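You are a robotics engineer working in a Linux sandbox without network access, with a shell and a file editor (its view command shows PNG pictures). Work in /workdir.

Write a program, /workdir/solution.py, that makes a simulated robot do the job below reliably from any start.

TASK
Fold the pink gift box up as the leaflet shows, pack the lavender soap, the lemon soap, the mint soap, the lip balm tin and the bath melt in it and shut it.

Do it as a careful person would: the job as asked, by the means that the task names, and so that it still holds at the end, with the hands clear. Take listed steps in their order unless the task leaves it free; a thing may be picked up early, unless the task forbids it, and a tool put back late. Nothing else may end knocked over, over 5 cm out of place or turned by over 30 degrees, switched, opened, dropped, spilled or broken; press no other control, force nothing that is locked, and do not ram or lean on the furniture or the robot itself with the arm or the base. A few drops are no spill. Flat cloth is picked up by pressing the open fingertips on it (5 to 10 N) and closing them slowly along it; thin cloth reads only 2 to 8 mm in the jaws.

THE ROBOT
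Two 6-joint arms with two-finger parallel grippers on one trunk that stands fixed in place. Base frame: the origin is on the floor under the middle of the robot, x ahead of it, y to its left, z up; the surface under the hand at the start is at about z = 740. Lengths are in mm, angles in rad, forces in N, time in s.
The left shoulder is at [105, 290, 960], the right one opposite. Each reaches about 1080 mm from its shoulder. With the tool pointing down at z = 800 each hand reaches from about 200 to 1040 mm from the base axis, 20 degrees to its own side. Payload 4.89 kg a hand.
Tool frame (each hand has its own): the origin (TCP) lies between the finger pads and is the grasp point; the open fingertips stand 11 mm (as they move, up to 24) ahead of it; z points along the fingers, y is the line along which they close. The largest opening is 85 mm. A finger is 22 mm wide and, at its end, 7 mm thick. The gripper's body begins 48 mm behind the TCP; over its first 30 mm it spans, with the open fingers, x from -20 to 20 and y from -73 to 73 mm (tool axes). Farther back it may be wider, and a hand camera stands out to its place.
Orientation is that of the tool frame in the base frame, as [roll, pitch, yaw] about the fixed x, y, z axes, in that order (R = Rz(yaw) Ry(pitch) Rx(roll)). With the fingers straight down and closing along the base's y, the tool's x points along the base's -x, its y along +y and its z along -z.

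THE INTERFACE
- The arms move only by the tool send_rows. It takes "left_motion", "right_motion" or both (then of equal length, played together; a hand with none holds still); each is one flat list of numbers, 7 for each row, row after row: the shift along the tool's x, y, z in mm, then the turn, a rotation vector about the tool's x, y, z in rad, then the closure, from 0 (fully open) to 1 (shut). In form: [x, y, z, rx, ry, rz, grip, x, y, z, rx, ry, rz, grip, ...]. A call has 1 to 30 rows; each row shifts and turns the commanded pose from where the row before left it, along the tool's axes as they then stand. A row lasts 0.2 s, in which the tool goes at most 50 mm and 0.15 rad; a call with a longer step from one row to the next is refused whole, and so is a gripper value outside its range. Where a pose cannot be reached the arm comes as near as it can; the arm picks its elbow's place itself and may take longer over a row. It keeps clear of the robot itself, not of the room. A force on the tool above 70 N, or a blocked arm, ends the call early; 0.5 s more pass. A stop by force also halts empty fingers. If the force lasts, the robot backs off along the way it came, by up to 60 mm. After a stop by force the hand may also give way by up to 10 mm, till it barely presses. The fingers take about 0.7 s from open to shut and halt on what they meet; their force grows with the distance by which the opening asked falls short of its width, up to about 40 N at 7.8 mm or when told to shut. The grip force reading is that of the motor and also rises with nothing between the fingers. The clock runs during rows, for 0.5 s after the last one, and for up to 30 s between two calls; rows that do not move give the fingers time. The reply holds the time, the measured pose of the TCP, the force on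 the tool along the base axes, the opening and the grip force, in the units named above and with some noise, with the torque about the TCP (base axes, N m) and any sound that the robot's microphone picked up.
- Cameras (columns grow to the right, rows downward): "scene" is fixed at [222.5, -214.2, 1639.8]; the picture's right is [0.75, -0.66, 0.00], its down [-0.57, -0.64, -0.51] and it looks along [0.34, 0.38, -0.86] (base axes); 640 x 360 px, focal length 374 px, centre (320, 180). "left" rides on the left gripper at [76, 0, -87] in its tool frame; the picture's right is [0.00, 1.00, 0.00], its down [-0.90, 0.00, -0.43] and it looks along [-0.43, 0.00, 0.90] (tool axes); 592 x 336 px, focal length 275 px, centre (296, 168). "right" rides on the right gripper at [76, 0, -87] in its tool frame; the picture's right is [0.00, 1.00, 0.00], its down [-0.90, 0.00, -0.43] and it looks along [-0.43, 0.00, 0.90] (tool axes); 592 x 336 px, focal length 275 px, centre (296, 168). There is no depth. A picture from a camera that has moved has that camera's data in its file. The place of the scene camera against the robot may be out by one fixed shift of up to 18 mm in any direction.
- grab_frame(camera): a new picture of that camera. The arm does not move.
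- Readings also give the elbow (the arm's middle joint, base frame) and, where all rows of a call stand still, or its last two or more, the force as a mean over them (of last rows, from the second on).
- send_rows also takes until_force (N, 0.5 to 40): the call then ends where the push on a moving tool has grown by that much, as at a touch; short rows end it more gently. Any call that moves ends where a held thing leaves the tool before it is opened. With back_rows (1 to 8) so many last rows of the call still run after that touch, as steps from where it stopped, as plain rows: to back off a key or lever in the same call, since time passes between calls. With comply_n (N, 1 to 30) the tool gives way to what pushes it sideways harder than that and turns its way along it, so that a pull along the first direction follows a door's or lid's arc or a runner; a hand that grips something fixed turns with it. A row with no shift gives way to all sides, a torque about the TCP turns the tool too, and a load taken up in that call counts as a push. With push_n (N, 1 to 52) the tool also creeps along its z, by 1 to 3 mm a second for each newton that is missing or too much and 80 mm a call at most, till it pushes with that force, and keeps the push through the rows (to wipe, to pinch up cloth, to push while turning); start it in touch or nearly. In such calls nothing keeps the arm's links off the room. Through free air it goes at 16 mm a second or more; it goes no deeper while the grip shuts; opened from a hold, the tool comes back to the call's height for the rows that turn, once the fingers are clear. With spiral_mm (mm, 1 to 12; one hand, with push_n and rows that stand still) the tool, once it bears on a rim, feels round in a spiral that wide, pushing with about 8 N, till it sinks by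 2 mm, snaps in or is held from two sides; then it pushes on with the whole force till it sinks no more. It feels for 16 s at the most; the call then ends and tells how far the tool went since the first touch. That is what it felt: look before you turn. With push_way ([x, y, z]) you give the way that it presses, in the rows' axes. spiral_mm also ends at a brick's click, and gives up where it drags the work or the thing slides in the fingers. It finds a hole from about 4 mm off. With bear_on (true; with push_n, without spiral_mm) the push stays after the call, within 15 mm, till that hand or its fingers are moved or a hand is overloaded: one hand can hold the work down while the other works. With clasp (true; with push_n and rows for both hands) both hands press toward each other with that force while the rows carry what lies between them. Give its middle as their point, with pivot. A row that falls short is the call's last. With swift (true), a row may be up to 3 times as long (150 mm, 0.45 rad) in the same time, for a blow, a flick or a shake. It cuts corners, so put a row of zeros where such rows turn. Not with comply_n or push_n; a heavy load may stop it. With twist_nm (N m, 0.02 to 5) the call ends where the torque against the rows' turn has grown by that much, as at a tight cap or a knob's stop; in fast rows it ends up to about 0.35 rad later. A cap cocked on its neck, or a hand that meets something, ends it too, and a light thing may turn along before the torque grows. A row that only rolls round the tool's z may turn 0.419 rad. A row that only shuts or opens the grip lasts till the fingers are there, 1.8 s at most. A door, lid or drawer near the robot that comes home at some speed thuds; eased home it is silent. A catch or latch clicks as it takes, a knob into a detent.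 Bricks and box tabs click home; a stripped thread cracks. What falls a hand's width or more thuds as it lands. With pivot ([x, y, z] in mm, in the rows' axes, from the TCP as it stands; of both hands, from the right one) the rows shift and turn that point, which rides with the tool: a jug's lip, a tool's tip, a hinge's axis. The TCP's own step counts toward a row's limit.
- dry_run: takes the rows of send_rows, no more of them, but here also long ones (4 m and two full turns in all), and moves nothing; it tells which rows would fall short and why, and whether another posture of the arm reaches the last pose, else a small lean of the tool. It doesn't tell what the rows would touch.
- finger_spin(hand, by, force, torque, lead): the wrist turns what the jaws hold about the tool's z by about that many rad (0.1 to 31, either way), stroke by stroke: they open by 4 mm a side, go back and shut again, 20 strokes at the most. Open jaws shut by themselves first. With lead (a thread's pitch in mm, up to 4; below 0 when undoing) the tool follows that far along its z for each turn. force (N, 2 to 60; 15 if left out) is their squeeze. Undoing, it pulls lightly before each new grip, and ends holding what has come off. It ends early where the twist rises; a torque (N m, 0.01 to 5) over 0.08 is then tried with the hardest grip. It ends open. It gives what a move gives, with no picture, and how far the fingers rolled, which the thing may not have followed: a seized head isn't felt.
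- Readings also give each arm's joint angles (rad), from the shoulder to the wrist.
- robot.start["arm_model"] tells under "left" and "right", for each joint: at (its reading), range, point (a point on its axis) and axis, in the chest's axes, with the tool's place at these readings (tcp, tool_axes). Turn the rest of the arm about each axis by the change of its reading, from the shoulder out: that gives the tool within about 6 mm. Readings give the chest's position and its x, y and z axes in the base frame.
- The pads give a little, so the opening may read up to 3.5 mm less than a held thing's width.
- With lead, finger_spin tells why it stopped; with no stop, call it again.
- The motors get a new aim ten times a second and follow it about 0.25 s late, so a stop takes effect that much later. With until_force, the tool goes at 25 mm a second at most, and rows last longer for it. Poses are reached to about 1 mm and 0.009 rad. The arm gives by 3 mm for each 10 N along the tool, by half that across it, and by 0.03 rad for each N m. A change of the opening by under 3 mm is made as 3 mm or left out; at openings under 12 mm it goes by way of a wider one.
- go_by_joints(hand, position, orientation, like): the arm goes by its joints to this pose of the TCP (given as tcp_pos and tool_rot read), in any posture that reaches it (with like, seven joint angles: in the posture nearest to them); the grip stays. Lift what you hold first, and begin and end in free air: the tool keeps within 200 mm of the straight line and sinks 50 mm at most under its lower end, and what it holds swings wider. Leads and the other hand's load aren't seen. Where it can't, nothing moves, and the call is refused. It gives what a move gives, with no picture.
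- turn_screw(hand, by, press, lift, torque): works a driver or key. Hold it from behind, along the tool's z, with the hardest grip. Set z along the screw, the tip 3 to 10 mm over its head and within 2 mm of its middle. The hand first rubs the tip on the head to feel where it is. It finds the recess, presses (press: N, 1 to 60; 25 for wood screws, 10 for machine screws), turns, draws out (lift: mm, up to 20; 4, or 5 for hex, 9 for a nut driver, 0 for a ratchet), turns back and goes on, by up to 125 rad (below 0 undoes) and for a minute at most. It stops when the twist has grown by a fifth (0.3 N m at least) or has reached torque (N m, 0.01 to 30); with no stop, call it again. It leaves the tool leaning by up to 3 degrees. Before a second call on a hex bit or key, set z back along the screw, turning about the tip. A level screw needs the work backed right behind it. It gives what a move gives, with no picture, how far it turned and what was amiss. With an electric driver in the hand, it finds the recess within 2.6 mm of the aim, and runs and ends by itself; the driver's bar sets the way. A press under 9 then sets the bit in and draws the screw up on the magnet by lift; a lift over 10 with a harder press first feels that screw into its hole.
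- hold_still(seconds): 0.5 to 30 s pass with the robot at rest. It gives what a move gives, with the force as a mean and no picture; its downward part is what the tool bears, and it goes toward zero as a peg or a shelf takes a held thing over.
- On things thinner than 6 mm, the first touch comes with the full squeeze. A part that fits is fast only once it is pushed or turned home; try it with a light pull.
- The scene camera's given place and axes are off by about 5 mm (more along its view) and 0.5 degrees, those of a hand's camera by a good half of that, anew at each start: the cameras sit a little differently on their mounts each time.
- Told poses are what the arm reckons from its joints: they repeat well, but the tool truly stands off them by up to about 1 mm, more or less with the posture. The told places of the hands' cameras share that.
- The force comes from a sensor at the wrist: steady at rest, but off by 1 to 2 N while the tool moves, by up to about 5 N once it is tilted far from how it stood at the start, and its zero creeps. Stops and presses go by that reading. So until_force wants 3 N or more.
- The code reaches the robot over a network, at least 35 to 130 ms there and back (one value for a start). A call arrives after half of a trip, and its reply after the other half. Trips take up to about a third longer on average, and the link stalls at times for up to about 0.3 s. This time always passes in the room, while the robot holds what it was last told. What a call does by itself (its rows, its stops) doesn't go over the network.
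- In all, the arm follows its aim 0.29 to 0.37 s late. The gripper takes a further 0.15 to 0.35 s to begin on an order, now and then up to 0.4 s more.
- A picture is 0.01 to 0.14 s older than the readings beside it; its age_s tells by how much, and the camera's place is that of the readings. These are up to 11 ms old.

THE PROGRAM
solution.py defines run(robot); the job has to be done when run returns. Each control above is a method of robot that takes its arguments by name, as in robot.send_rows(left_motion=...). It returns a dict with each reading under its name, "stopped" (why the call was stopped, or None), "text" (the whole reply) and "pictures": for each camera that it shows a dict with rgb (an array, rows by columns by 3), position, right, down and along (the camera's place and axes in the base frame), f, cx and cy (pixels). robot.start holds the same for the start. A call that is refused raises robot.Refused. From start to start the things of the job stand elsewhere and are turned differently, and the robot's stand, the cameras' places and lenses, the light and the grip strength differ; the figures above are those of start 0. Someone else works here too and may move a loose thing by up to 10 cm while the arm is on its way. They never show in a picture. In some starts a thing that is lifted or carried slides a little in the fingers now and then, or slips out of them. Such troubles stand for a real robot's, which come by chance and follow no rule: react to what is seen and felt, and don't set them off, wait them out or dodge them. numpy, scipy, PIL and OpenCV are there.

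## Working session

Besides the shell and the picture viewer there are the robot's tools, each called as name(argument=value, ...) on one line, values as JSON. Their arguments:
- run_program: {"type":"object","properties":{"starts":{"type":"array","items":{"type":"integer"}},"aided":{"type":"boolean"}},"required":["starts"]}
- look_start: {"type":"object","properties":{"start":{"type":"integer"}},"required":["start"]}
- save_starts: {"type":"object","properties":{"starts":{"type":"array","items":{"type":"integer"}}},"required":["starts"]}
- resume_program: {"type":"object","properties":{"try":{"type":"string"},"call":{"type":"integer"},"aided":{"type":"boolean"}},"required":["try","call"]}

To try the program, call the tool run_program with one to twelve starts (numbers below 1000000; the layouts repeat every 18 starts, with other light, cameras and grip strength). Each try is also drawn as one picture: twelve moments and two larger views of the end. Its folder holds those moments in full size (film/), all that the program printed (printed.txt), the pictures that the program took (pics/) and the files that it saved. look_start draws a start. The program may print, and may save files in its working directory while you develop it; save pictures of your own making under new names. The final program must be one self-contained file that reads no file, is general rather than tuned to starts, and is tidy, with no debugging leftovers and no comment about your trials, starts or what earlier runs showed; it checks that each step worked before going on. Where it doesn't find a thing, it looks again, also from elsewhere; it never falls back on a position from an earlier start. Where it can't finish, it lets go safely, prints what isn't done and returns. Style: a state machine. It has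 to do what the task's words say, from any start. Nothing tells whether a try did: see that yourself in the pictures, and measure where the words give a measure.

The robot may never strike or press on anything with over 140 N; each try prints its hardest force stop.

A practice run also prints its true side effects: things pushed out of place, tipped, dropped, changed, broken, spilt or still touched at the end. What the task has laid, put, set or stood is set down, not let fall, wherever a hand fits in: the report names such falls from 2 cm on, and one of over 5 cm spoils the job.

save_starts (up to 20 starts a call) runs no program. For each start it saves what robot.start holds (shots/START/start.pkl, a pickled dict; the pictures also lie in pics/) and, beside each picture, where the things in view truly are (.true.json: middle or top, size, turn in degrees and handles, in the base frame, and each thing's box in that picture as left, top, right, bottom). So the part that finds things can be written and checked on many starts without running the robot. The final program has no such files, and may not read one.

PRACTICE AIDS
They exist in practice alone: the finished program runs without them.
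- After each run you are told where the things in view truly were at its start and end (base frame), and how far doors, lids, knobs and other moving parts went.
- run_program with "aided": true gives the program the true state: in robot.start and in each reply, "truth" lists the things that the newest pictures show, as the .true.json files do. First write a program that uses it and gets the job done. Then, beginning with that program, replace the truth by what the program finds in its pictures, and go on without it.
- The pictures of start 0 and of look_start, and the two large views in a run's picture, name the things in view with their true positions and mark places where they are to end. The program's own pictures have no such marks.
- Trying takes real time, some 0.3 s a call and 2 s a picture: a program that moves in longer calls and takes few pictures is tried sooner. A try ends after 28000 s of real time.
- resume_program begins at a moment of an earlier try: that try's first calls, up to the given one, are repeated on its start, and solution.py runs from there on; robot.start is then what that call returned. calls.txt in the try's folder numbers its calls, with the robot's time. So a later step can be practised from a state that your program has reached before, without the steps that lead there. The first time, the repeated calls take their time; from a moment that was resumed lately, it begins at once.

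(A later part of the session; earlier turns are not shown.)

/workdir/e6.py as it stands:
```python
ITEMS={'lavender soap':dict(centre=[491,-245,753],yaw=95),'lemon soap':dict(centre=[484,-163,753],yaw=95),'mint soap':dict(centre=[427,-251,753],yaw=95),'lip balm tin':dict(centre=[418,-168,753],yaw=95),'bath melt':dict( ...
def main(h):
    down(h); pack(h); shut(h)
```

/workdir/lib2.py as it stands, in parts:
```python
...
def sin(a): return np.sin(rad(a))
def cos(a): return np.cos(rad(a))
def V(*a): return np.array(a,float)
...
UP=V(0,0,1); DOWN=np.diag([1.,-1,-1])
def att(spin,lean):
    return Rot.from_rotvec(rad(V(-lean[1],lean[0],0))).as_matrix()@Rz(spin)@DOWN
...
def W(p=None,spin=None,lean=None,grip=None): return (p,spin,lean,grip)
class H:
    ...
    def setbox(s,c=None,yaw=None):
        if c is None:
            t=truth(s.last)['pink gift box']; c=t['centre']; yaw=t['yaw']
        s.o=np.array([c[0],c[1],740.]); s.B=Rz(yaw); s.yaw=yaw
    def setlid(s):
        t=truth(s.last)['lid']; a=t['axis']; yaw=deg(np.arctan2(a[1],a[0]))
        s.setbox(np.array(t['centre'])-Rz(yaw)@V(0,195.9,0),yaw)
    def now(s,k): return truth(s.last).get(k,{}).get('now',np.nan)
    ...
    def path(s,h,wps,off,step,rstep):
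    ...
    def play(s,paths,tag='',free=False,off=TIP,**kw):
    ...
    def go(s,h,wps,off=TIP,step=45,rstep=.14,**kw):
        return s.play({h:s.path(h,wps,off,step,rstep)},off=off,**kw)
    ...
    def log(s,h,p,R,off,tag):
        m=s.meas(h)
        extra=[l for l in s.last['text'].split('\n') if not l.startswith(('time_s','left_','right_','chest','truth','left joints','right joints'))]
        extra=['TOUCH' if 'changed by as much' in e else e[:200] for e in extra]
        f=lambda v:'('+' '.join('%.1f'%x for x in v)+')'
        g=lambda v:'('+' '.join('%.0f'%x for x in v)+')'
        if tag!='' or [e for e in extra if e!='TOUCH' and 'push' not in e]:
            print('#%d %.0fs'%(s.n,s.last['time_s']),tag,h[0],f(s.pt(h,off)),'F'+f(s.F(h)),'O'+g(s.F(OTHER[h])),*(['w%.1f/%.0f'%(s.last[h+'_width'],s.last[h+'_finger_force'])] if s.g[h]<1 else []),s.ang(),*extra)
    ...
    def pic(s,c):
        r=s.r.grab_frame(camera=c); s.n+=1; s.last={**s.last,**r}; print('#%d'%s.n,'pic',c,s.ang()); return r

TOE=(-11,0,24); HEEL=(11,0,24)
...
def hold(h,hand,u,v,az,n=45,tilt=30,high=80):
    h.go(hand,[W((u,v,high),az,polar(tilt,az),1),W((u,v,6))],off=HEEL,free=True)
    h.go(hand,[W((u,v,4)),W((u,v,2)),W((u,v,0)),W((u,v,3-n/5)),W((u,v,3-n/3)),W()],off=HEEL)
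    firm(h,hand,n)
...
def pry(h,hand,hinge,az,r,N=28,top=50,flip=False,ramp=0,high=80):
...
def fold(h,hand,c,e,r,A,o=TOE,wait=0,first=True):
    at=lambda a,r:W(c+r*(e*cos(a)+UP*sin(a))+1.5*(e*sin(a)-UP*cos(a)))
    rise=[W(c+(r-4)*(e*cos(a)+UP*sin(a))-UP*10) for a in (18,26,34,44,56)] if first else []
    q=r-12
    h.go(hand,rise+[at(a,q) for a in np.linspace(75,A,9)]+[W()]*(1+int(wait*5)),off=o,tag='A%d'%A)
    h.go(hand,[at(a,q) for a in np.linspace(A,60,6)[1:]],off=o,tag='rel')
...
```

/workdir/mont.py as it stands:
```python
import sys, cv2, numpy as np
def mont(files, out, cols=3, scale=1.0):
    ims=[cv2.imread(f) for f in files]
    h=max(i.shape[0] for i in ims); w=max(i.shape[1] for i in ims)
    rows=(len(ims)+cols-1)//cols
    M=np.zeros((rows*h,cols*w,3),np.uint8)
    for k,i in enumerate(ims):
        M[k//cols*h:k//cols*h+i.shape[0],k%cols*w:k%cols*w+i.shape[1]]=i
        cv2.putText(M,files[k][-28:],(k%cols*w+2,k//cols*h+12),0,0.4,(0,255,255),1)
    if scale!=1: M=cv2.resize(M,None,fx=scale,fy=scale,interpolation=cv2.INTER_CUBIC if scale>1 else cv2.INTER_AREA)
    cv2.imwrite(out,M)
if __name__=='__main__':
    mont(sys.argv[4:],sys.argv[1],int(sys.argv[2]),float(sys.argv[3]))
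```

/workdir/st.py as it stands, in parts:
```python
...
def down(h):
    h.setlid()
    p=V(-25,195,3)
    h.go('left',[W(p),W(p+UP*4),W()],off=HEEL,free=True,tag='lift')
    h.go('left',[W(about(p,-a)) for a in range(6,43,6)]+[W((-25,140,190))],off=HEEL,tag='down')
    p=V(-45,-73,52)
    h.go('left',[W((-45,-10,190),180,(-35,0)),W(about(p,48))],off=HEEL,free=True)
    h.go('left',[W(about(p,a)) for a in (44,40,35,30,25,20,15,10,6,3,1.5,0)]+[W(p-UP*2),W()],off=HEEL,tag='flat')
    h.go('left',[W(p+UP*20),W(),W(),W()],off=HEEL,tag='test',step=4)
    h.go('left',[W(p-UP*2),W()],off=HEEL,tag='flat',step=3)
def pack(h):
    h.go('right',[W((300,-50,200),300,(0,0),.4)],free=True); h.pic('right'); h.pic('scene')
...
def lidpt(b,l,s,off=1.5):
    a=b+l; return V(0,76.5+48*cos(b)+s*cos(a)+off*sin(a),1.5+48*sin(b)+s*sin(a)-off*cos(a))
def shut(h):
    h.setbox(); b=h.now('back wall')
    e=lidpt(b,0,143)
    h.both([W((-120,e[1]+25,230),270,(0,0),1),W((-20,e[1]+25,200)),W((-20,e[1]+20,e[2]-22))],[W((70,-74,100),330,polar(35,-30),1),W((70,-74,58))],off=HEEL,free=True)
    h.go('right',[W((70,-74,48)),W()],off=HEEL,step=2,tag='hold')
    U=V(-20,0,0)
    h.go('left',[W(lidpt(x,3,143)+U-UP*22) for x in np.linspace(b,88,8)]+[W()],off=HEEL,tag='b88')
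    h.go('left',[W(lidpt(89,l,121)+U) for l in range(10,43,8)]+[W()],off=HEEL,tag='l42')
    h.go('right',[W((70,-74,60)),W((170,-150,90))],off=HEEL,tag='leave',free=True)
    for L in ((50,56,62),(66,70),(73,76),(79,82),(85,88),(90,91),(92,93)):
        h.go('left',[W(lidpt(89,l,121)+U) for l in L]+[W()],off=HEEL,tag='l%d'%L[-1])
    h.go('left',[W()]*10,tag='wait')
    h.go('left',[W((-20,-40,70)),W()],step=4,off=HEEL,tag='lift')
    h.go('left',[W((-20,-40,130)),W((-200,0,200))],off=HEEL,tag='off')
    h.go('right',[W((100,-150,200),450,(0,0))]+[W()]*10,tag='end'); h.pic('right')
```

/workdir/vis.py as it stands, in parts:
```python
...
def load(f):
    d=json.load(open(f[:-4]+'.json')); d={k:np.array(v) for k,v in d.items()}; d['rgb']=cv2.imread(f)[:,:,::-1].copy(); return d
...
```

View /workdir/v/a.png

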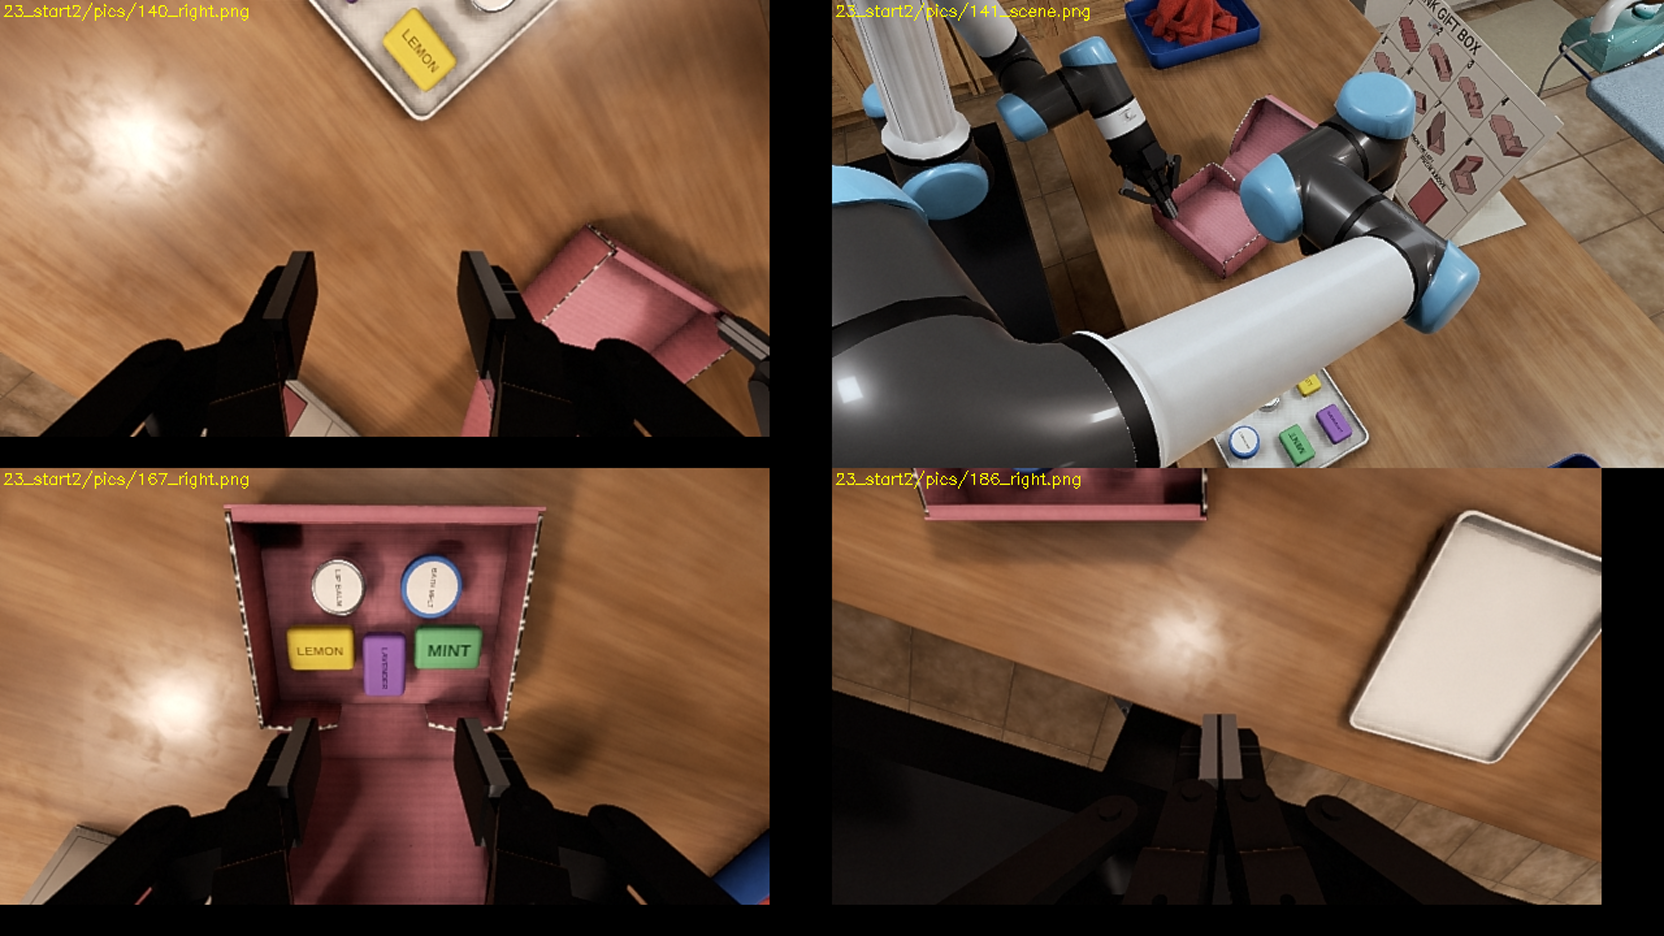

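```bash
cd /workdir; sed -n 82,84p runs/022_start2/calls.txt; python3 - <<'E'
s=open('st.py').read()
a=s.index("def shut(h):")
s=s[:a]+'''def shut(h):
    h.setbox(); b=h.now('back wall')
    # left: spin 180, tool y = +v ; front finger on the -y side
    FI=(0,-42.5,11); FO=(0,-49.5,11); FL=(0,-61,-11); RE=(0,42.5,11)
    e=lidpt(b,0,143)
    h.play({'left':h.path('left',[W((-150,e[1]+25,230),180,(0,10),0),W((0,e[1]+25,200)),W((0,e[1]+15,e[2]))],FL,45,.14),
            'right':h.path('right',[W((0,-74,100),270,(0,-35),1),W((0,-74,58))],HEEL,45,.14)},free=True)
    h.go('right',[W((0,-74,48)),W()],off=HEEL,step=2,tag='hold')
    h.go('left',[W(lidpt(x,3,143),None,(0,10+25*t)) for x,t in zip(np.linspace(b,88,8),np.linspace(0,1,8))]+[W()],off=FL,tag='b88')
    h.go('left',[W(lidpt(89,l,s),None,(0,39)) for l,s in ((14,116),(22,108),(30,100),(38,94),(46,91))]+[W()],off=FO,tag='l46')
    h.go('right',[W((0,-74,58)),W((0,-115,66)),W((0,-115,69),None,(0,-20))],off=HEEL,tag='leave',free=True)
    def lw(l):
        lam=deg(np.arccos(-(1.5-3.5*cos(l)+14.5*sin(l))/85))-l
        return W((0,80,35),None,(0,lam))
    h.go('left',[W((0,87,45),None,(0,39)),W((0,84,38)),lw(60),lw(64),W()],off=RE,step=6,tag='l64')
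    h.go('right',[W((0,-88,76)),W((0,-75,71)),W()],off=TOE,step=4,tag='f1')
    h.go('right',[W((0,-62,68)),W()],off=TOE,step=3,tag='f2')
    for L,T in (((66,68,70),((-61.5,65),(-61,62),(-61,60))),((72,74,76,78),((-61,60),(-62,60),(-63,60),(-64.5,60)))):
        h.play({'left':h.path('left',[lw(l) for l in L]+[W()],RE,45,.14),'right':h.path('right',[W((0,*t)) for t in T]+[W()],TOE,45,.14)},off=TOE,tag='l%d'%L[-1])
    h.go('right',[W((0,-80,64)),W((0,-130,110))],off=TOE,tag='out')
    for L in ((81,84,87),(89,91),(92.5,)): h.go('left',[lw(l) for l in L]+[W()],off=RE,tag='l%d'%L[-1])
    h.go('left',[W((0,84,40)),W((0,90,90)),W((-100,90,160),180,(0,0))]+[W()]*10,off=RE,tag='off')
    h.go('right',[W((0,-58,80),270,(0,0)),W((0,-58,58))],tag='over')
    for z in (51,48,44):
        h.go('right',[W((0,-58,z)),W()],step=2,tag='press')
        h.go('right',[W((0,-58,62)),W((0,-58,80)),W(),W()],step=6,tag='lift')
    h.go('right',[W((0,60,190),270,(0,0),0)]+[W()]*15,tag='end'); h.pic('right')
'''
open('st.py','w').write(s)
s=open('e6.py').read()
open('e6.py','w').write(s[:s.index('def main')]+'''def main(h):
    h.setlid(); c=V(0,267.2,1.4); e=V(0,1,0); hand='left'; o=HEEL; r=39.6; q=r-12; A=125
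    at=lambda a,r:W(c+r*(e*cos(a)+UP*sin(a))+1.5*(e*sin(a)-UP*cos(a)))
    rise=[W(c+(r-4)*(e*cos(a)+UP*sin(a))-UP*10) for a in (18,26,34,44,56)]
    h.go(hand,rise+[at(a,q) for a in np.linspace(75,A,6)]+[W()]*3,off=o,tag='A%d'%A)
    for a in (113,101,90,75,45,75,90,101,113): h.go(hand,[at(a,q),W(),W()],off=o,tag='a%d'%a)
    h.go(hand,[at(a,q) for a in (90,70,45)],off=o,tag='rel')
    h.go('left',[W(c+e*35+UP*70),W((-100,290,80),200),W((-100,200,90),180,(-30,0))],off=HEEL,free=True); h.setlid()
    hold(h,'left',-25,195,180)
    h.go('right',[W((40,190,70)),W((140,205,80),0,(0,0))],free=True); h.setlid()
    c,e=pry(h,'right',(87,205),0,39,N=32); fold(h,'right',c,e,39,180,wait=2)
    h.go('right',[W(c+e*25+UP*70),W((220,0,120))],off=TOE,tag='rest')
    down(h)
    h.go('left',[W((-45,-73,90)),W((-200,0,160),180,(0,0))],off=HEEL,free=True,tag='away')
    shut(h)
''')
s=open('st.py').read()
s=s.replace("""    h.go('left',[W(p+UP*20),W(),W(),W()],off=HEEL,tag='test',step=4)
    h.go('left',[W(p-UP*2),W()],off=HEEL,tag='flat',step=3)
""","")
open('st.py','w').write(s)
E
cat lib2.py st.py e6.py > solution.py; python3 -c "
exec(open('solution.py').read())
print=builtins.print
print(att(180,(0,0)))
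"
```

```text
82 216.6 s send_rows
83 218.4 s send_rows
84 225.3 s send_rows
[[-1.  0.  0.]
 [ 0.  1.  0.]
 [ 0.  0. -1.]]
```

resume_program(try="022_start2", call=83, aided=true)

```text
start 2: the program ran to its end; ended at 282 s after 28 calls; force stops 0; side effects: none; picture: runs/024_start2/film.png
truly, at the start (base frame, mm): pink gift box middle [477.0, 178.0, 741.0], turned -69.0 degrees; pink gift box inside top [479.0, 178.0, 743.0], turned -69.0 degrees; lemon soap middle [484.0, -163.0, 753.0], turned 95.0 degrees; lip balm tin middle [418.0, -168.0, 753.0], turned 95.0 degrees; pink gift box lid middle [660.0, 249.0, 741.0], turned to 0.0 degrees (shut 90.0, open 0.0); pink gift box back wall middle [571.0, 214.0, 741.0], turned to -0.0 degrees (shut 90.0, open 0.0); pink gift box right lid wing middle [701.0, 152.0, 741.0], turned to 0.0 degrees (shut 90.0, open 0.0); pink gift box left lid wing middle [624.0, 348.0, 741.0], turned to 0.0 degrees (shut 90.0, open 0.0); pink gift box lid flap middle [745.0, 282.0, 741.0], turned to 0.0 degrees (shut 90.0, open 0.0); pink gift box right back ear middle [613.0, 107.0, 741.0], turned to 0.0 degrees (shut 90.0, open 0.0); pink gift box left back ear middle [528.0, 322.0, 741.0], turned to 0.0 degrees (shut 90.0, open 0.0); yellow towel middle [624.0, -524.0, 765.0], its own corners [[664.0, -465.0, 747.0], [724.0, -597.0, 757.0], [620.0, -567.0, 813.0], [540.0, -465.0, 747.0]], 30% lying open; small towel tub middle [650.0, -525.0, 762.0], turned -90.0 degrees; gift box leaflet middle [914.0, 160.0, 873.0], turned -93.0 degrees; pink gift box right side middle [519.0, 70.0, 741.0], turned to 0.0 degrees (shut 90.0, open 0.0); pink gift box left side middle [435.0, 285.0, 741.0],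 turned to 0.0 degrees (shut 90.0, open 0.0)
truly, at the end (base frame, mm): pink gift box middle [481.0, 173.0, 741.0], turned -68.0 degrees; lavender soap middle [491.0, -245.0, 753.0], turned 95.0 degrees; pink gift box inside top [483.0, 174.0, 743.0], turned -68.0 degrees; lemon soap middle [484.0, -163.0, 753.0], turned 95.0 degrees; mint soap middle [427.0, -251.0, 753.0], turned 95.0 degrees; lip balm tin middle [418.0, -168.0, 753.0], turned 95.0 degrees; bath melt middle [360.0, -217.0, 753.0], turned 95.0 degrees; pink gift box right side middle [515.0, 88.0, 766.0], turned to 88.8 degrees (shut 90.0, open 0.0); pink gift box left side middle [448.0, 258.0, 766.0], turned to 90.2 degrees (shut 90.0, open 0.0); pink gift box left lid wing middle [598.0, 310.0, 834.0], turned to 98.3 degrees (shut 90.0, open 0.0); pink gift box left back ear middle [527.0, 261.0, 765.0], turned to 86.3 degrees (shut 90.0, open 0.0); pink gift box right back ear middle [575.0, 140.0, 766.0], turned to 86.7 degrees (shut 90.0, open 0.0); pink gift box left front ear middle [390.0, 204.0, 765.0], turned to 89.6 degrees (shut 90.0, open 0.0); pink gift box wall top middle [413.0, 146.0, 790.0], turned to 80.5 degrees (shut 90.0, open 0.0); pink gift box inner wall middle [416.0, 148.0, 767.0], turned to 98.6 degrees (shut 90.0, open 0.0); pink gift box front wall middle [410.0, 145.0, 766.0], turned to 89.5 degrees (shut 90.0, open 0.0)
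truly, parts that move: pink gift box lid turns from 90 (shut) to 0 (open) degrees: 0 at the start, 0 to 0.1 on the way, -0 at the end; pink gift box back wall turns from 90 (shut) to 0 (open) degrees: -0 at the start, -0 to 88.3 on the way, 39.7 at the end; pink gift box right lid wing turns from 90 (shut) to 0 (open) degrees: 0 at the start, 0 to 172 on the way, 96.9 at the end; pink gift box left lid wing turns from 90 (shut) to 0 (open) degrees: 0 at the start, 0 to 172 on the way, 98.3 at the end; pink gift box lid flap turns from 90 (shut) to 0 (open) degrees: 0 at the start, 0 to 121.2 on the way, 62.9 at the end; pink gift box right back ear turns from 90 (shut) to 0 (open) degrees: 0 at the start, 0 to 89.4 on the way, 86.7 at the end; pink gift box left back ear turns from 90 (shut) to 0 (open) degrees: 0 at the start, 0 to 89.5 on the way, 86.3 at the end; pink gift box right side turns from 90 (shut) to 0 (open) degrees: 0 at the start, 0 to 88.9 on the way, 88.8 at the end
```

```bash
cd /workdir; d=$(ls -d runs/* | tail -1); echo $d; cat $d/log.txt | cut -c1-220
```

```text
runs/024_start2
#1 222s A125 l (0.1 253.6 26.0) F(-0.0 2.9 3.0) O(5 -7 36) lf=121 rbe=87 bw=38 llw=98 lbe=86 rs=89  B498,179,789/-69/38
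#2 224s a113 l (-0.2 258.6 28.1) F(-0.8 1.7 2.6) O(5 -7 36) lf=110
#3 225s a101 l (-0.2 264.0 29.2) F(-0.7 1.5 1.3) O(5 -7 36) lf=100
#4 226s a90 l (-0.0 269.2 28.8) F(0.5 0.4 0.6) O(5 -7 35) lf=89
#5 228s a75 l (-0.3 276.1 27.8) F(0.2 0.5 0.7) O(5 -7 36) lf=79
#6 229s a45 l (-0.2 287.8 20.0) F(-0.1 -0.4 0.7) O(5 -7 36) lf=63
#7 231s a75 l (-0.2 276.1 27.7) F(-0.5 1.7 0.3) O(5 -7 36) lf=79
#8 232s a90 l (-0.6 269.1 28.9) F(0.2 1.5 0.3) O(5 -7 36) lf=89
#9 233s a101 l (-0.6 264.3 28.9) F(-0.7 3.0 1.0) O(5 -7 36) lf=99
#10 235s a113 l (-0.5 259.7 28.1) F(-2.2 3.4 1.6) O(5 -7 36) lf=108
#11 236s rel l (-0.3 287.4 19.8) F(-0.5 -0.9 1.1) O(5 -7 36) lf=63
#15 246s hold l (-25.8 195.5 2.0) F(0.5 -5.5 42.8) O(5 -4 34) ls=90
#18 252s edge r (126.7 204.6 0.0) F(8.9 -0.3 4.2) O(0 -7 44) 
#19 256s pry r (113.6 205.8 25.9) F(13.2 0.5 7.9) O(-3 -5 45) rlw=50  B498,180,789/-68/38
#20 259s rel r (134.9 204.8 5.0) F(-0.1 -0.1 0.4) O(-2 -5 44) rlw=25
#21 265s A180 r (61.3 205.6 5.7) F(4.7 -2.8 9.2) O(-3 -4 44) rlw=172
#22 267s rel r (101.6 205.1 23.4) F(-0.2 0.1 -0.1) O(-3 -5 45) rlw=97
#23 269s rest r (217.8 0.1 121.7) F(-0.4 0.5 -0.3) O(-3 -4 44) rfe=90
#24 272s lift l (-25.7 195.4 7.3) F(-0.6 0.1 0.5) O(-0 1 0) 
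#25 274s down l (-25.4 139.1 190.0) F(-0.8 0.4 0.3) O(-0 0 -0) wt=80 iw=99 fw=90 lfe=90
#27 280s flat l (-44.2 -72.5 51.7) F(-0.7 2.0 5.5) O(-0 0 0) bw=40  B481,173,741/-68/0
#28 282s away l (-199.1 -0.4 159.9) F(0.0 0.1 0.0) O(0 0 -0) 
ValueError: cannot convert float NaN to integer
```

```bash
cd /workdir; tail -2 runs/024_start2/calls.txt; sed -i "s/b=h.now('back wall')/b=39/" st.py; printf 'def main(h):\n    shut(h)\n' > e7.py; cat lib2.py st.py e7.py > solution.py
```

```text
110 280.0 s send_rows
111 282.0 s send_rows
```

resume_program(try="024_start2", call=111, aided=true)

```text
start 2: the program ran to its end; ended at 340 s after 24 calls; force stops 0; side effects: none; picture: runs/025_start2/film.png
truly, at the start (base frame, mm): pink gift box middle [477.0, 178.0, 741.0], turned -69.0 degrees; pink gift box inside top [479.0, 178.0, 743.0], turned -69.0 degrees; lemon soap middle [484.0, -163.0, 753.0], turned 95.0 degrees; lip balm tin middle [418.0, -168.0, 753.0], turned 95.0 degrees; pink gift box lid middle [660.0, 249.0, 741.0], turned to 0.0 degrees (shut 90.0, open 0.0); pink gift box back wall middle [571.0, 214.0, 741.0], turned to -0.0 degrees (shut 90.0, open 0.0); pink gift box right lid wing middle [701.0, 152.0, 741.0], turned to 0.0 degrees (shut 90.0, open 0.0); pink gift box left lid wing middle [624.0, 348.0, 741.0], turned to 0.0 degrees (shut 90.0, open 0.0); pink gift box lid flap middle [745.0, 282.0, 741.0], turned to 0.0 degrees (shut 90.0, open 0.0); pink gift box right back ear middle [613.0, 107.0, 741.0], turned to 0.0 degrees (shut 90.0, open 0.0); pink gift box left back ear middle [528.0, 322.0, 741.0], turned to 0.0 degrees (shut 90.0, open 0.0); yellow towel middle [624.0, -524.0, 765.0], its own corners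 [[664.0, -465.0, 747.0], [724.0, -597.0, 757.0], [620.0, -567.0, 813.0], [540.0, -465.0, 747.0]], 30% lying open; small towel tub middle [650.0, -525.0, 762.0], turned -90.0 degrees; gift box leaflet middle [914.0, 160.0, 873.0], turned -93.0 degrees; pink gift box right side middle [519.0, 70.0, 741.0], turned to 0.0 degrees (shut 90.0, open 0.0); pink gift box left side middle [435.0, 285.0, 741.0], turned to 0.0 degrees (shut 90.0, open 0.0)
truly, at the end (base frame, mm): lavender soap middle [491.0, -245.0, 753.0], turned 95.0 degrees; pink gift box inside top [472.0, 170.0, 743.0], turned -69.0 degrees; lemon soap middle [484.0, -163.0, 753.0], turned 95.0 degrees; mint soap middle [427.0, -251.0, 753.0], turned 95.0 degrees; lip balm tin middle [418.0, -168.0, 753.0], turned 95.0 degrees; bath melt middle [360.0, -217.0, 753.0], turned 95.0 degrees; pink gift box lid middle [475.0, 171.0, 786.0], turned to 92.8 degrees (shut 90.0, open 0.0); pink gift box left lid wing middle [442.0, 249.0, 768.0], turned to 98.2 degrees (shut 90.0, open 0.0); pink gift box left side middle [437.0, 254.0, 766.0], turned to 90.2 degrees (shut 90.0, open 0.0); pink gift box back wall middle [542.0, 197.0, 766.0], turned to 89.9 degrees (shut 90.0, open 0.0); pink gift box wall top middle [402.0, 142.0, 790.0], turned to 80.3 degrees (shut 90.0, open 0.0); pink gift box right lid wing middle [504.0, 91.0, 768.0], turned to 96.8 degrees (shut 90.0, open 0.0); pink gift box right side middle [504.0, 83.0, 766.0], turned to 89.5 degrees (shut 90.0, open 0.0); pink gift box lid flap middle [409.0, 145.0, 763.0], turned to 87.4 degrees (shut 90.0, open 0.0); pink gift box front wall middle [399.0, 141.0, 766.0], turned to 89.5 degrees (shut 90.0, open 0.0); gift box leaflet middle [914.0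, 160.0, 873.0], turned -93.0 degrees
truly, parts that move: pink gift box lid turns from 90 (shut) to 0 (open) degrees: 0 at the start, 0 to 92.8 on the way, 92.8 at the end; pink gift box back wall turns from 90 (shut) to 0 (open) degrees: -0 at the start, -0 to 90.5 on the way, 89.9 at the end; pink gift box right lid wing turns from 90 (shut) to 0 (open) degrees: 0 at the start, 0 to 172 on the way, 96.8 at the end; pink gift box left lid wing turns from 90 (shut) to 0 (open) degrees: 0 at the start, 0 to 98.4 on the way, 98.2 at the end; pink gift box lid flap turns from 90 (shut) to 0 (open) degrees: 0 at the start, 0 to 121.2 on the way, 87.4 at the end; pink gift box right back ear turns from 90 (shut) to 0 (open) degrees: 0 at the start, 0 to 90.1 on the way, 89.6 at the end; pink gift box left back ear turns from 90 (shut) to 0 (open) degrees: 0 at the start, 0 to 90 on the way, 89.6 at the end; pink gift box right side turns from 90 (shut) to 0 (open) degrees: 0 at the start, 0 to 89.5 on the way, 89.5 at the end
```

```bash
cd /workdir; d=$(ls -d runs/* | tail -1); echo $d; cat $d/log.txt | cut -c1-220
```

```text
runs/025_start2
#2 289s hold r (-0.1 -73.7 51.1) F(1.1 0.2 6.8) O(-0 0 2) wt=80 fw=90 lf=63 rs=89 ls=90 llw=98 rlw=97 rbe=87 lbe=86  B481,173,741/-68/0
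#3 292s b88 l (0.3 77.2 192.6) F(-0.8 1.8 1.7) O(1 -1 6) w84.9/0 ld=6 bw=87 rbe=89  B481,173,742/-68/0
#4 294s l46 l (-0.6 14.1 115.1) F(-0.4 1.9 3.8) O(1 1 7) w85.1/0 ld=43 bw=90 lbe=90  B480,173,741/-68/0
#5 296s leave r (-0.1 -114.8 68.9) F(0.4 0.3 0.3) O(-0 2 3) ld=42  B477,172,741/-68/0
#6 298s l64 l (-0.5 80.1 35.3) F(0.7 0.8 3.1) O(0 1 0) w85.1/1 ld=60  B475,171,741/-69/0
#7 300s f1 r (0.5 -75.5 71.3) F(-0.4 -0.8 0.4) O(0 2 4) lf=68
#8 302s f2 r (0.2 -62.9 65.8) F(1.6 -3.0 0.5) O(-1 4 9) lf=90 ld=57
#9 304s l70 l (9.9 38.2 47.9) F(0.3 3.4 10.4) O(0 -3 1) w85.6/2 lf=104 ld=63
#9 304s l70 r (-0.1 -61.9 58.3) F(0.3 -2.6 0.6) O(0 3 10) 
#10 306s l78 l (10.3 36.7 40.5) F(0.8 1.9 6.3) O(0 -1 0) w86.0/3 lf=113 ld=74
#10 306s l78 r (0.3 -64.9 59.0) F(0.1 -1.1 0.3) O(1 2 6) 
#11 307s out r (0.6 -130.3 109.7) F(-0.1 0.8 0.2) O(-0 2 3) ld=75 lf=97  B473,170,741/-69/0
#12 309s l87 l (-1.1 80.4 35.8) F(0.7 1.1 3.4) O(0 1 0) w85.1/1 ld=85 lf=94  B471,169,741/-69/0
#13 310s l91 l (-0.8 80.7 36.2) F(-0.4 0.4 3.2) O(-0 1 0) w85.1/1 ld=89
#14 311s l92 l (-0.6 80.3 34.9) F(-0.1 0.4 2.8) O(0 1 0) w85.1/1 ld=91  B470,169,741/-69/0
#15 316s off l (-99.9 90.9 160.8) F(0.4 0.3 0.3) O(0 1 0) w84.9/0 lf=89  B471,169,741/-69/0
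#16 317s over r (0.3 -58.3 57.5) F(0.1 0.4 0.2) O(0 -0 0) 
#17 319s press r (0.5 -58.3 50.3) F(0.4 0.5 0.6) O(0 -0 0) 
#18 321s lift r (0.5 -58.1 79.4) F(-0.0 0.2 -0.5) O(0 -0 0) 
#19 325s press r (0.7 -58.2 47.4) F(-0.2 0.3 0.7) O(0 -0 0) 
#20 328s lift r (0.7 -58.4 79.2) F(-0.1 0.1 -0.5) O(0 -0 0) 
#21 332s press r (0.4 -57.7 45.3) F(-0.0 -0.3 4.0) O(0 -1 0) lf=88 ld=93
#22 335s lift r (0.3 -58.1 79.4) F(-0.0 0.4 -0.7) O(0 -0 0) 
#23 339s end r (-0.1 50.5 178.2) F(2.7 -35.7 -22.5) O(-2 36 22) w83.3/0 
#24 pic right 
```

```bash
cd /workdir; python3 mont.py v/a.png 2 1.2 runs/025_start2/pics/*right.png $(ls runs/025_start2/film/* | tail -2)
```

```text
(no output)
```

View /workdir/v/a.png

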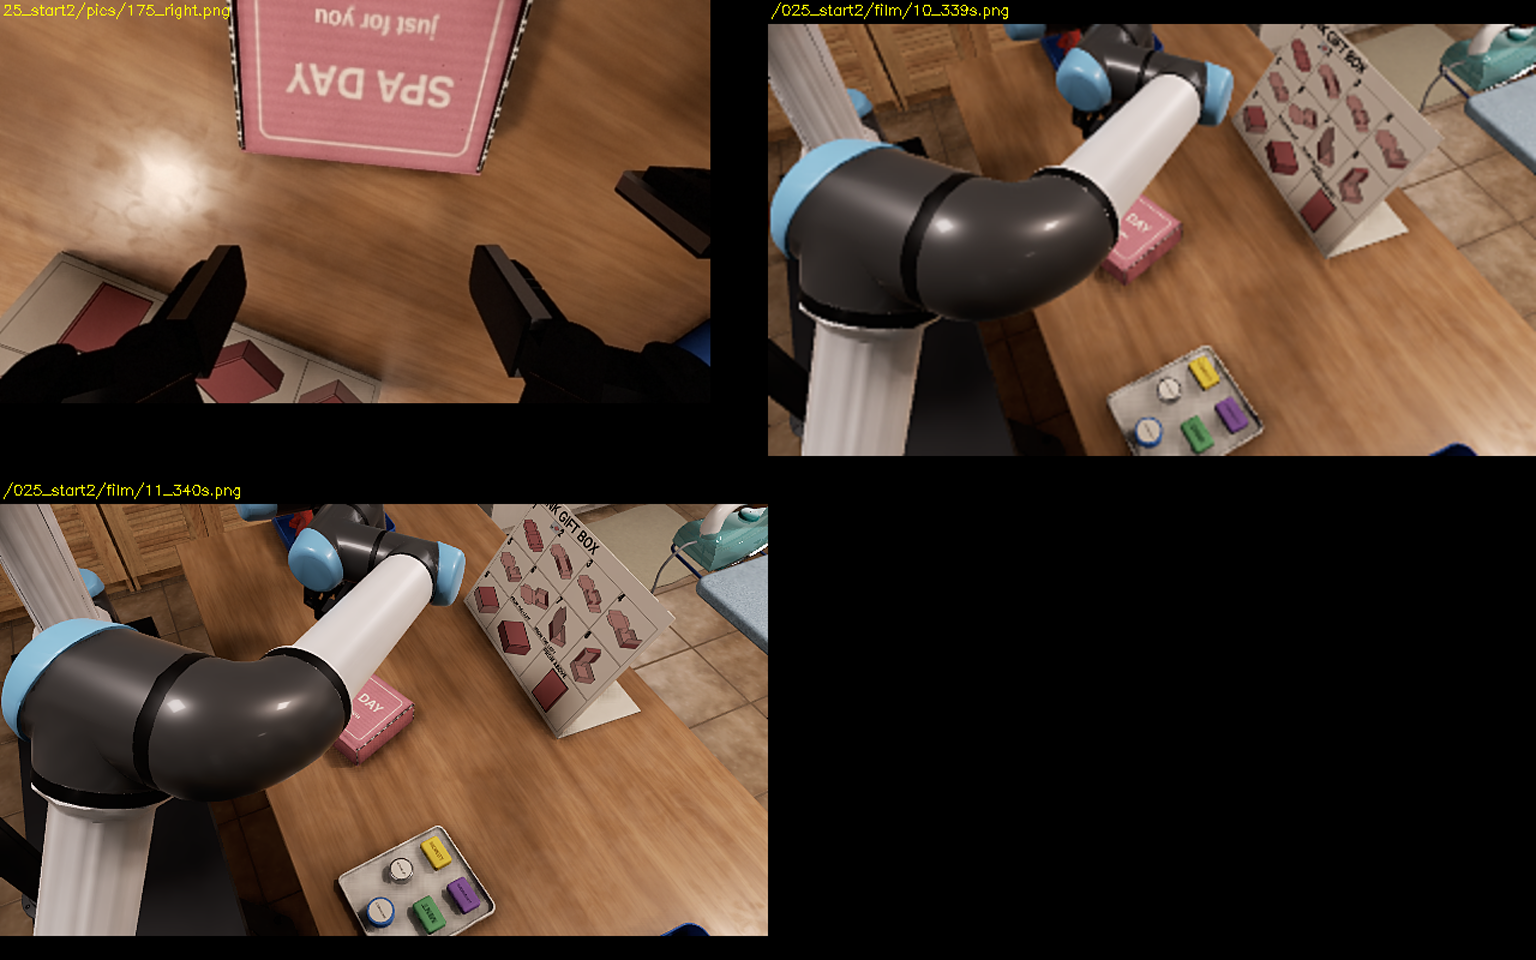

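```bash
cd /workdir; cat lay.py; python3 lay.py; ls -la v
```

```text
import json,glob,numpy as np,cv2
from vis import *
ims=[]
for s in range(18):
    T={}
    for f in glob.glob(f'shots/{s}/pics/*.true.json'):
        for t in json.load(open(f))['things']: T[t['name']]=t
    c=load(f'shots/{s}/pics/000_scene.png')
    im=rect(c,np.array([0,0,740.]),np.array([0,-1.,0]),np.array([1.,0,0]),(-850,500),(100,1050),.27)
    P=lambda x,y:(int((-y+850)*.27),int((1050-x)*.27))
    for x in range(200,1001,100): cv2.line(im,P(x,850),P(x,820),(255,255,0),1)
    b=T['pink gift box']; tr=[t for k,t in T.items() if 'tray' in k]
    oth={k:(t.get('centre'),t.get('yaw')) for k,t in T.items() if not any(w in k for w in('gift box','soap','balm','melt'))}
    print(s,b['centre'][:2],b['yaw'],oth)
    cv2.putText(im,str(s),(5,20),0,.7,(0,255,0),2)
    ims.append(im)
M=np.vstack([np.hstack(ims[i:i+5]+[ims[0]*0]*(5-len(ims[i:i+5]))) for i in range(0,18,5)])
save('v/a.png',M)
0 [579.0, 308.0] -38.0 {'white treat tray': ([544.0, -43.0, 747.0], 123.0)}
1 [439.0, 111.0] -75.0 {'yellow towel': ([574.0, -474.0, 765.0], None), 'small towel tub': ([600.0, -475.0, 762.0], -90.0)}
2 [477.0, 178.0] -69.0 {'yellow towel': ([624.0, -524.0, 765.0], None), 'small towel tub': ([650.0, -525.0, 762.0], -90.0)}
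3 [440.0, 228.0] -44.0 {'yellow towel': ([574.0, -474.0, 765.0], None), 'small towel tub': ([600.0, -475.0, 762.0], -90.0)}
4 [446.0, 214.0] -78.0 {}
5 [490.0, 186.0] -117.0 {'white treat tray': ([572.0, -115.0, 747.0], -139.0)}
6 [477.0, 114.0] 19.0 {'yellow towel': ([674.0, -474.0, 765.0], None), 'small towel tub': ([700.0, -475.0, 762.0], -90.0)}
7 [514.0, 164.0] -2.0 {'white treat tray': ([494.0, -244.0, 747.0], 84.0), 'yellow towel': ([624.0, -524.0, 765.0], None), 'small towel tub': ([650.0, -525.0, 762.0], -90.0)}
8 [531.0, 132.0] -97.0 {}
9 [454.0, 233.0] 14.0 {'yellow towel': ([624.0, -374.0, 765.0], None), 'small towel tub': ([650.0, -375.0, 762.0], -90.0), 'white treat tray': ([418.0, -79.0, 747.0], -72.0)}
10 [452.0, 177.0] -30.0 {'yellow towel': ([624.0, -524.0, 765.0], None), 'small towel tub': ([650.0, -525.0, 762.0], -90.0)}
11 [453.0, 192.0] -105.0 {'yellow towel': ([624.0, -424.0, 765.0], None), 'small towel tub': ([650.0, -425.0, 762.0], -90.0), 'white treat tray': ([444.0, -154.0, 747.0], -153.0)}
12 [472.0, 88.0] -54.0 {'yellow towel': ([574.0, -524.0, 765.0], None), 'small towel tub': ([600.0, -525.0, 762.0], -90.0)}
13 [447.0, 172.0] -64.0 {'yellow towel': ([624.0, -424.0, 765.0], None), 'small towel tub': ([650.0, -425.0, 762.0], -90.0), 'white treat tray': ([453.0, -121.0, 747.0], 144.0)}
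14 [480.0, 222.0] -107.0 {'white treat tray': ([412.0, -62.0, 747.0], -75.0), 'yellow towel': ([624.0, -424.0, 765.0], None)}
15 [559.0, 80.0] -77.0 {'yellow towel': ([674.0, -474.0, 765.0], None)}
16 [451.0, 358.0] -82.0 {}
17 [464.0, 258.0] -29.0 {'white treat tray': ([481.0, -200.0, 747.0], 62.0)}
total 7256
drwxr-xr-x 2 agent agent    4096 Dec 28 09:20 .
drwxr-xr-x 7 agent agent    4096 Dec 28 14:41 ..
-rw-r--r-- 1 agent agent 2360474 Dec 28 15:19 a.png
-rw-r--r-- 1 agent agent 1804824 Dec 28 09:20 b.png
-rw-r--r-- 1 agent agent 3249153 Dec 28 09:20 c.png
```

View /workdir/v/a.png

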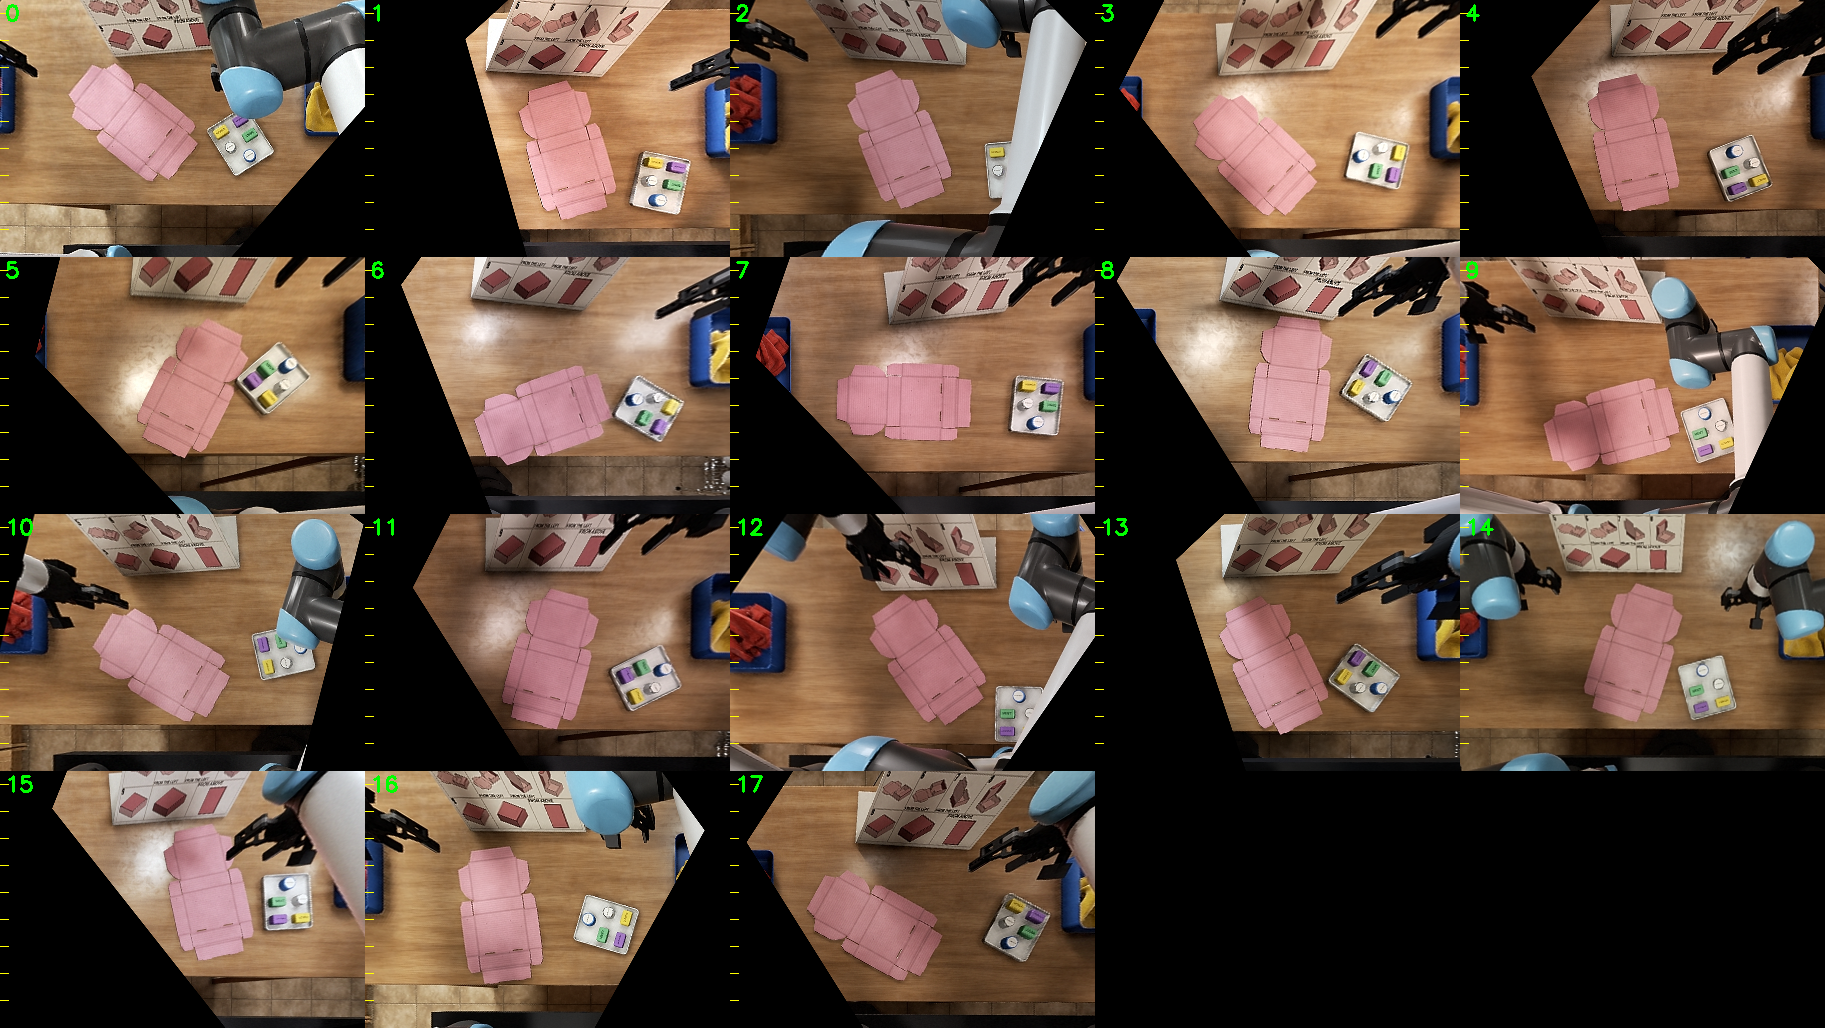

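```bash
cd /workdir; ls shots; python3 - <<'E'
import json,glob,pickle,numpy as np
for s in range(18):
    T={}
    for f in glob.glob(f'shots/{s}/pics/*.true.json'):
        for t in json.load(open(f))['things']: T[t['name']]=t
    st=pickle.load(open(f'shots/{s}/start.pkl','rb'))
    L=T.get('gift box leaflet',{})
    print(s,'leaf',L.get('centre'),L.get('yaw'),'L',st['left_tcp_pos'],'R',st['right_tcp_pos'],'cam',np.round(st['pictures']['scene']['position']), [k for k in T if not any(w in k for w in('gift box','soap','balm','melt','tray'))])
print(st.keys()); print(st['arm_model']['left'])
E
```

```text
0
1
10
11
12
13
14
15
16
17
2
3
4
5
6
7
8
9
0 leaf None None L [617.9, 471.8, 1029.9] R [545.6, -129.3, 1062.5] cam [ 222. -214. 1640.] []
1 leaf None None L [540.1, 150.9, 1073.1] R [580.9, -470.5, 1031.7] cam [ 293.  756. 1470.] ['yellow towel', 'small towel tub']
2 leaf [914.0, 160.0, 873.0] -93.0 L [635.5, 235.1, 1056.8] R [659.8, -350.9, 1063.7] cam [ 232. -494. 1663.] ['yellow towel', 'small towel tub']
3 leaf [880.0, 200.0, 873.0] -87.0 L [585.6, 150.7, 1068.1] R [670.5, -419.6, 1001.5] cam [  99.  727. 1504.] ['yellow towel', 'small towel tub']
4 leaf None None L [515.1, 221.2, 1067.3] R [618.8, -244.4, 1034.4] cam [ 207.  688. 1454.] []
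5 leaf None None L [531.2, 179.8, 1019.3] R [548.5, -255.4, 1019.5] cam [  80.  649. 1328.] []
6 leaf None None L [641.3, 82.5, 998.5] R [614.2, -437.9, 987.8] cam [ 320.  786. 1414.] ['yellow towel', 'small towel tub']
7 leaf None None L [548.0, 121.1, 1052.9] R [552.4, -363.0, 1019.5] cam [  83.  613. 1473.] ['yellow towel', 'small towel tub']
8 leaf None None L [642.5, 195.7, 997.1] R [606.4, -356.6, 1080.1] cam [ 116.  948. 1571.] []
9 leaf [928.0, 307.0, 873.0] -94.0 L [661.1, 390.4, 1004.2] R [559.0, -213.2, 1008.8] cam [ 154. -514. 1904.] ['yellow towel', 'small towel tub']
10 leaf None None L [603.6, 176.7, 987.6] R [593.5, -441.5, 979.4] cam [ 344. -520. 1679.] ['yellow towel', 'small towel tub']
11 leaf None None L [604.1, 238.8, 1013.1] R [541.5, -311.0, 977.9] cam [ 154.  700. 1393.] ['yellow towel', 'small towel tub']
12 leaf [875.0, 85.0, 873.0] -88.0 L [646.1, 22.3, 995.6] R [517.4, -439.7, 1012.5] cam [ 104. -521. 1704.] ['yellow towel', 'small towel tub']
13 leaf None None L [557.8, 256.2, 1063.8] R [534.8, -281.6, 1014.0] cam [ 315.  730. 1453.] ['yellow towel', 'small towel tub']
14 leaf None None L [643.8, 430.7, 1017.7] R [613.6, -127.9, 985.7] cam [ 298.   98. 1766.] ['yellow towel']
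15 leaf None None L [585.4, 178.7, 979.2] R [610.4, -438.7, 1070.5] cam [ 222.  646. 1447.] ['yellow towel']
16 leaf None None L [581.3, 352.1, 1014.3] R [599.1, -164.1, 1025.8] cam [ 206. -314. 1568.] []
17 leaf None None L [529.1, 185.6, 1005.4] R [607.9, -280.4, 1044.0] cam [ 171.  791. 1511.] []
dict_keys(['stopped', 'text', 'time_s', 'left_tcp_pos', 'left_tool_rot', 'left_ft_force', 'left_wrist_torque', 'left_width', 'left_finger_force', 'left_joint angles', 'left_elbow', 'right_tcp_pos', 'right_tool_rot', 'right_ft_force', 'right_wrist_torque', 'right_width', 'right_finger_force', 'right_joint angles', 'right_elbow', 'chest position', 'chest axes', 'pictures', 'arm_model'])
{'at': [0.20508, 0.09233, 0.0, 1.83242, 1.92457, 1.5708, 0.2049], 'range': [[-2.96706, 2.96706], [-1.65806, 1.95477], [0.0, 0.0], [0.03491, 2.86234], [-1.15192, 4.76475], [-2.96706, 2.96706], [-3.05433, 3.05433]], 'point': [[60.0, 420.0, 0.0], [31.9, 284.9, 0.0], [31.9, 284.9, 0.0], [96.9, 405.2, 423.2], [456.9, 330.3, 287.3], [431.1, 205.9, 287.3], [529.0, 185.6, 187.3]], 'axis': [[0.0, 0.0, -1.0], [0.2037, 0.979, 0.0], [0.0, 0.0, 0.0], [0.2037, 0.979, 0.0], [-0.2037, -0.979, 0.0], [0.979, -0.2037, -0.0001], [0.0, -0.0001, 1.0]], 'slides': [False, False, False, False, False, False, False], 'tcp': [529.0, 185.6, 45.3], 'tool_axes': [[-1.0, 0.0002, 0.0], [0.0002, 1.0, 0.0001], [0.0, 0.0001, -1.0]]}
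```

```bash
cd /workdir; python3 - <<'E'
import cv2,numpy as np,glob
fs=['runs/023_start2/pics/167_right.png','runs/023_start2/pics/140_right.png','shots/5/pics/000_left.png','shots/8/pics/000_left.png','shots/11/pics/000_left.png','shots/14/pics/000_right.png']
rows=[]
for f in fs:
    im=cv2.imread(f); L=np.log(cv2.GaussianBlur(im.astype(np.float32),(0,0),.7)+8); B,G,R=L[...,0],L[...,1],L[...,2]
    m=R+B-2*G; s=R-B
    g=lambda a,lo,hi:cv2.applyColorMap(np.clip((a-lo)/(hi-lo)*255,0,255).astype(np.uint8),cv2.COLORMAP_TURBO)
    rows.append(np.hstack([im,g(m,-.3,.9),g(s,-.2,1.3)]))
cv2.imwrite('v/a.png',cv2.resize(np.vstack(rows),None,fx=.8,fy=.8,interpolation=cv2.INTER_AREA))
E
cat runs/023_start2/pics/167_right.json; echo; cat shots/5/pics/000_left.json
```

```text
{"position": [410.1, 144.2, 1019.7], "right": [-0.3765, 0.9264, 0.003], "down": [0.8372, 0.3389, 0.4292], "along": [0.3967, 0.1642, -0.9032], "f": 275.4, "cx": 296.0, "cy": 168.0, "age_s": 0.034}
{"position": [455.4, 179.7, 1106.2], "right": [-0.0005, 1.0, -0.0014], "down": [0.9026, 0.001, 0.4304], "along": [0.4304, -0.001, -0.9026], "f": 275.4, "cx": 296.0, "cy": 168.0, "age_s": 0.033}
```

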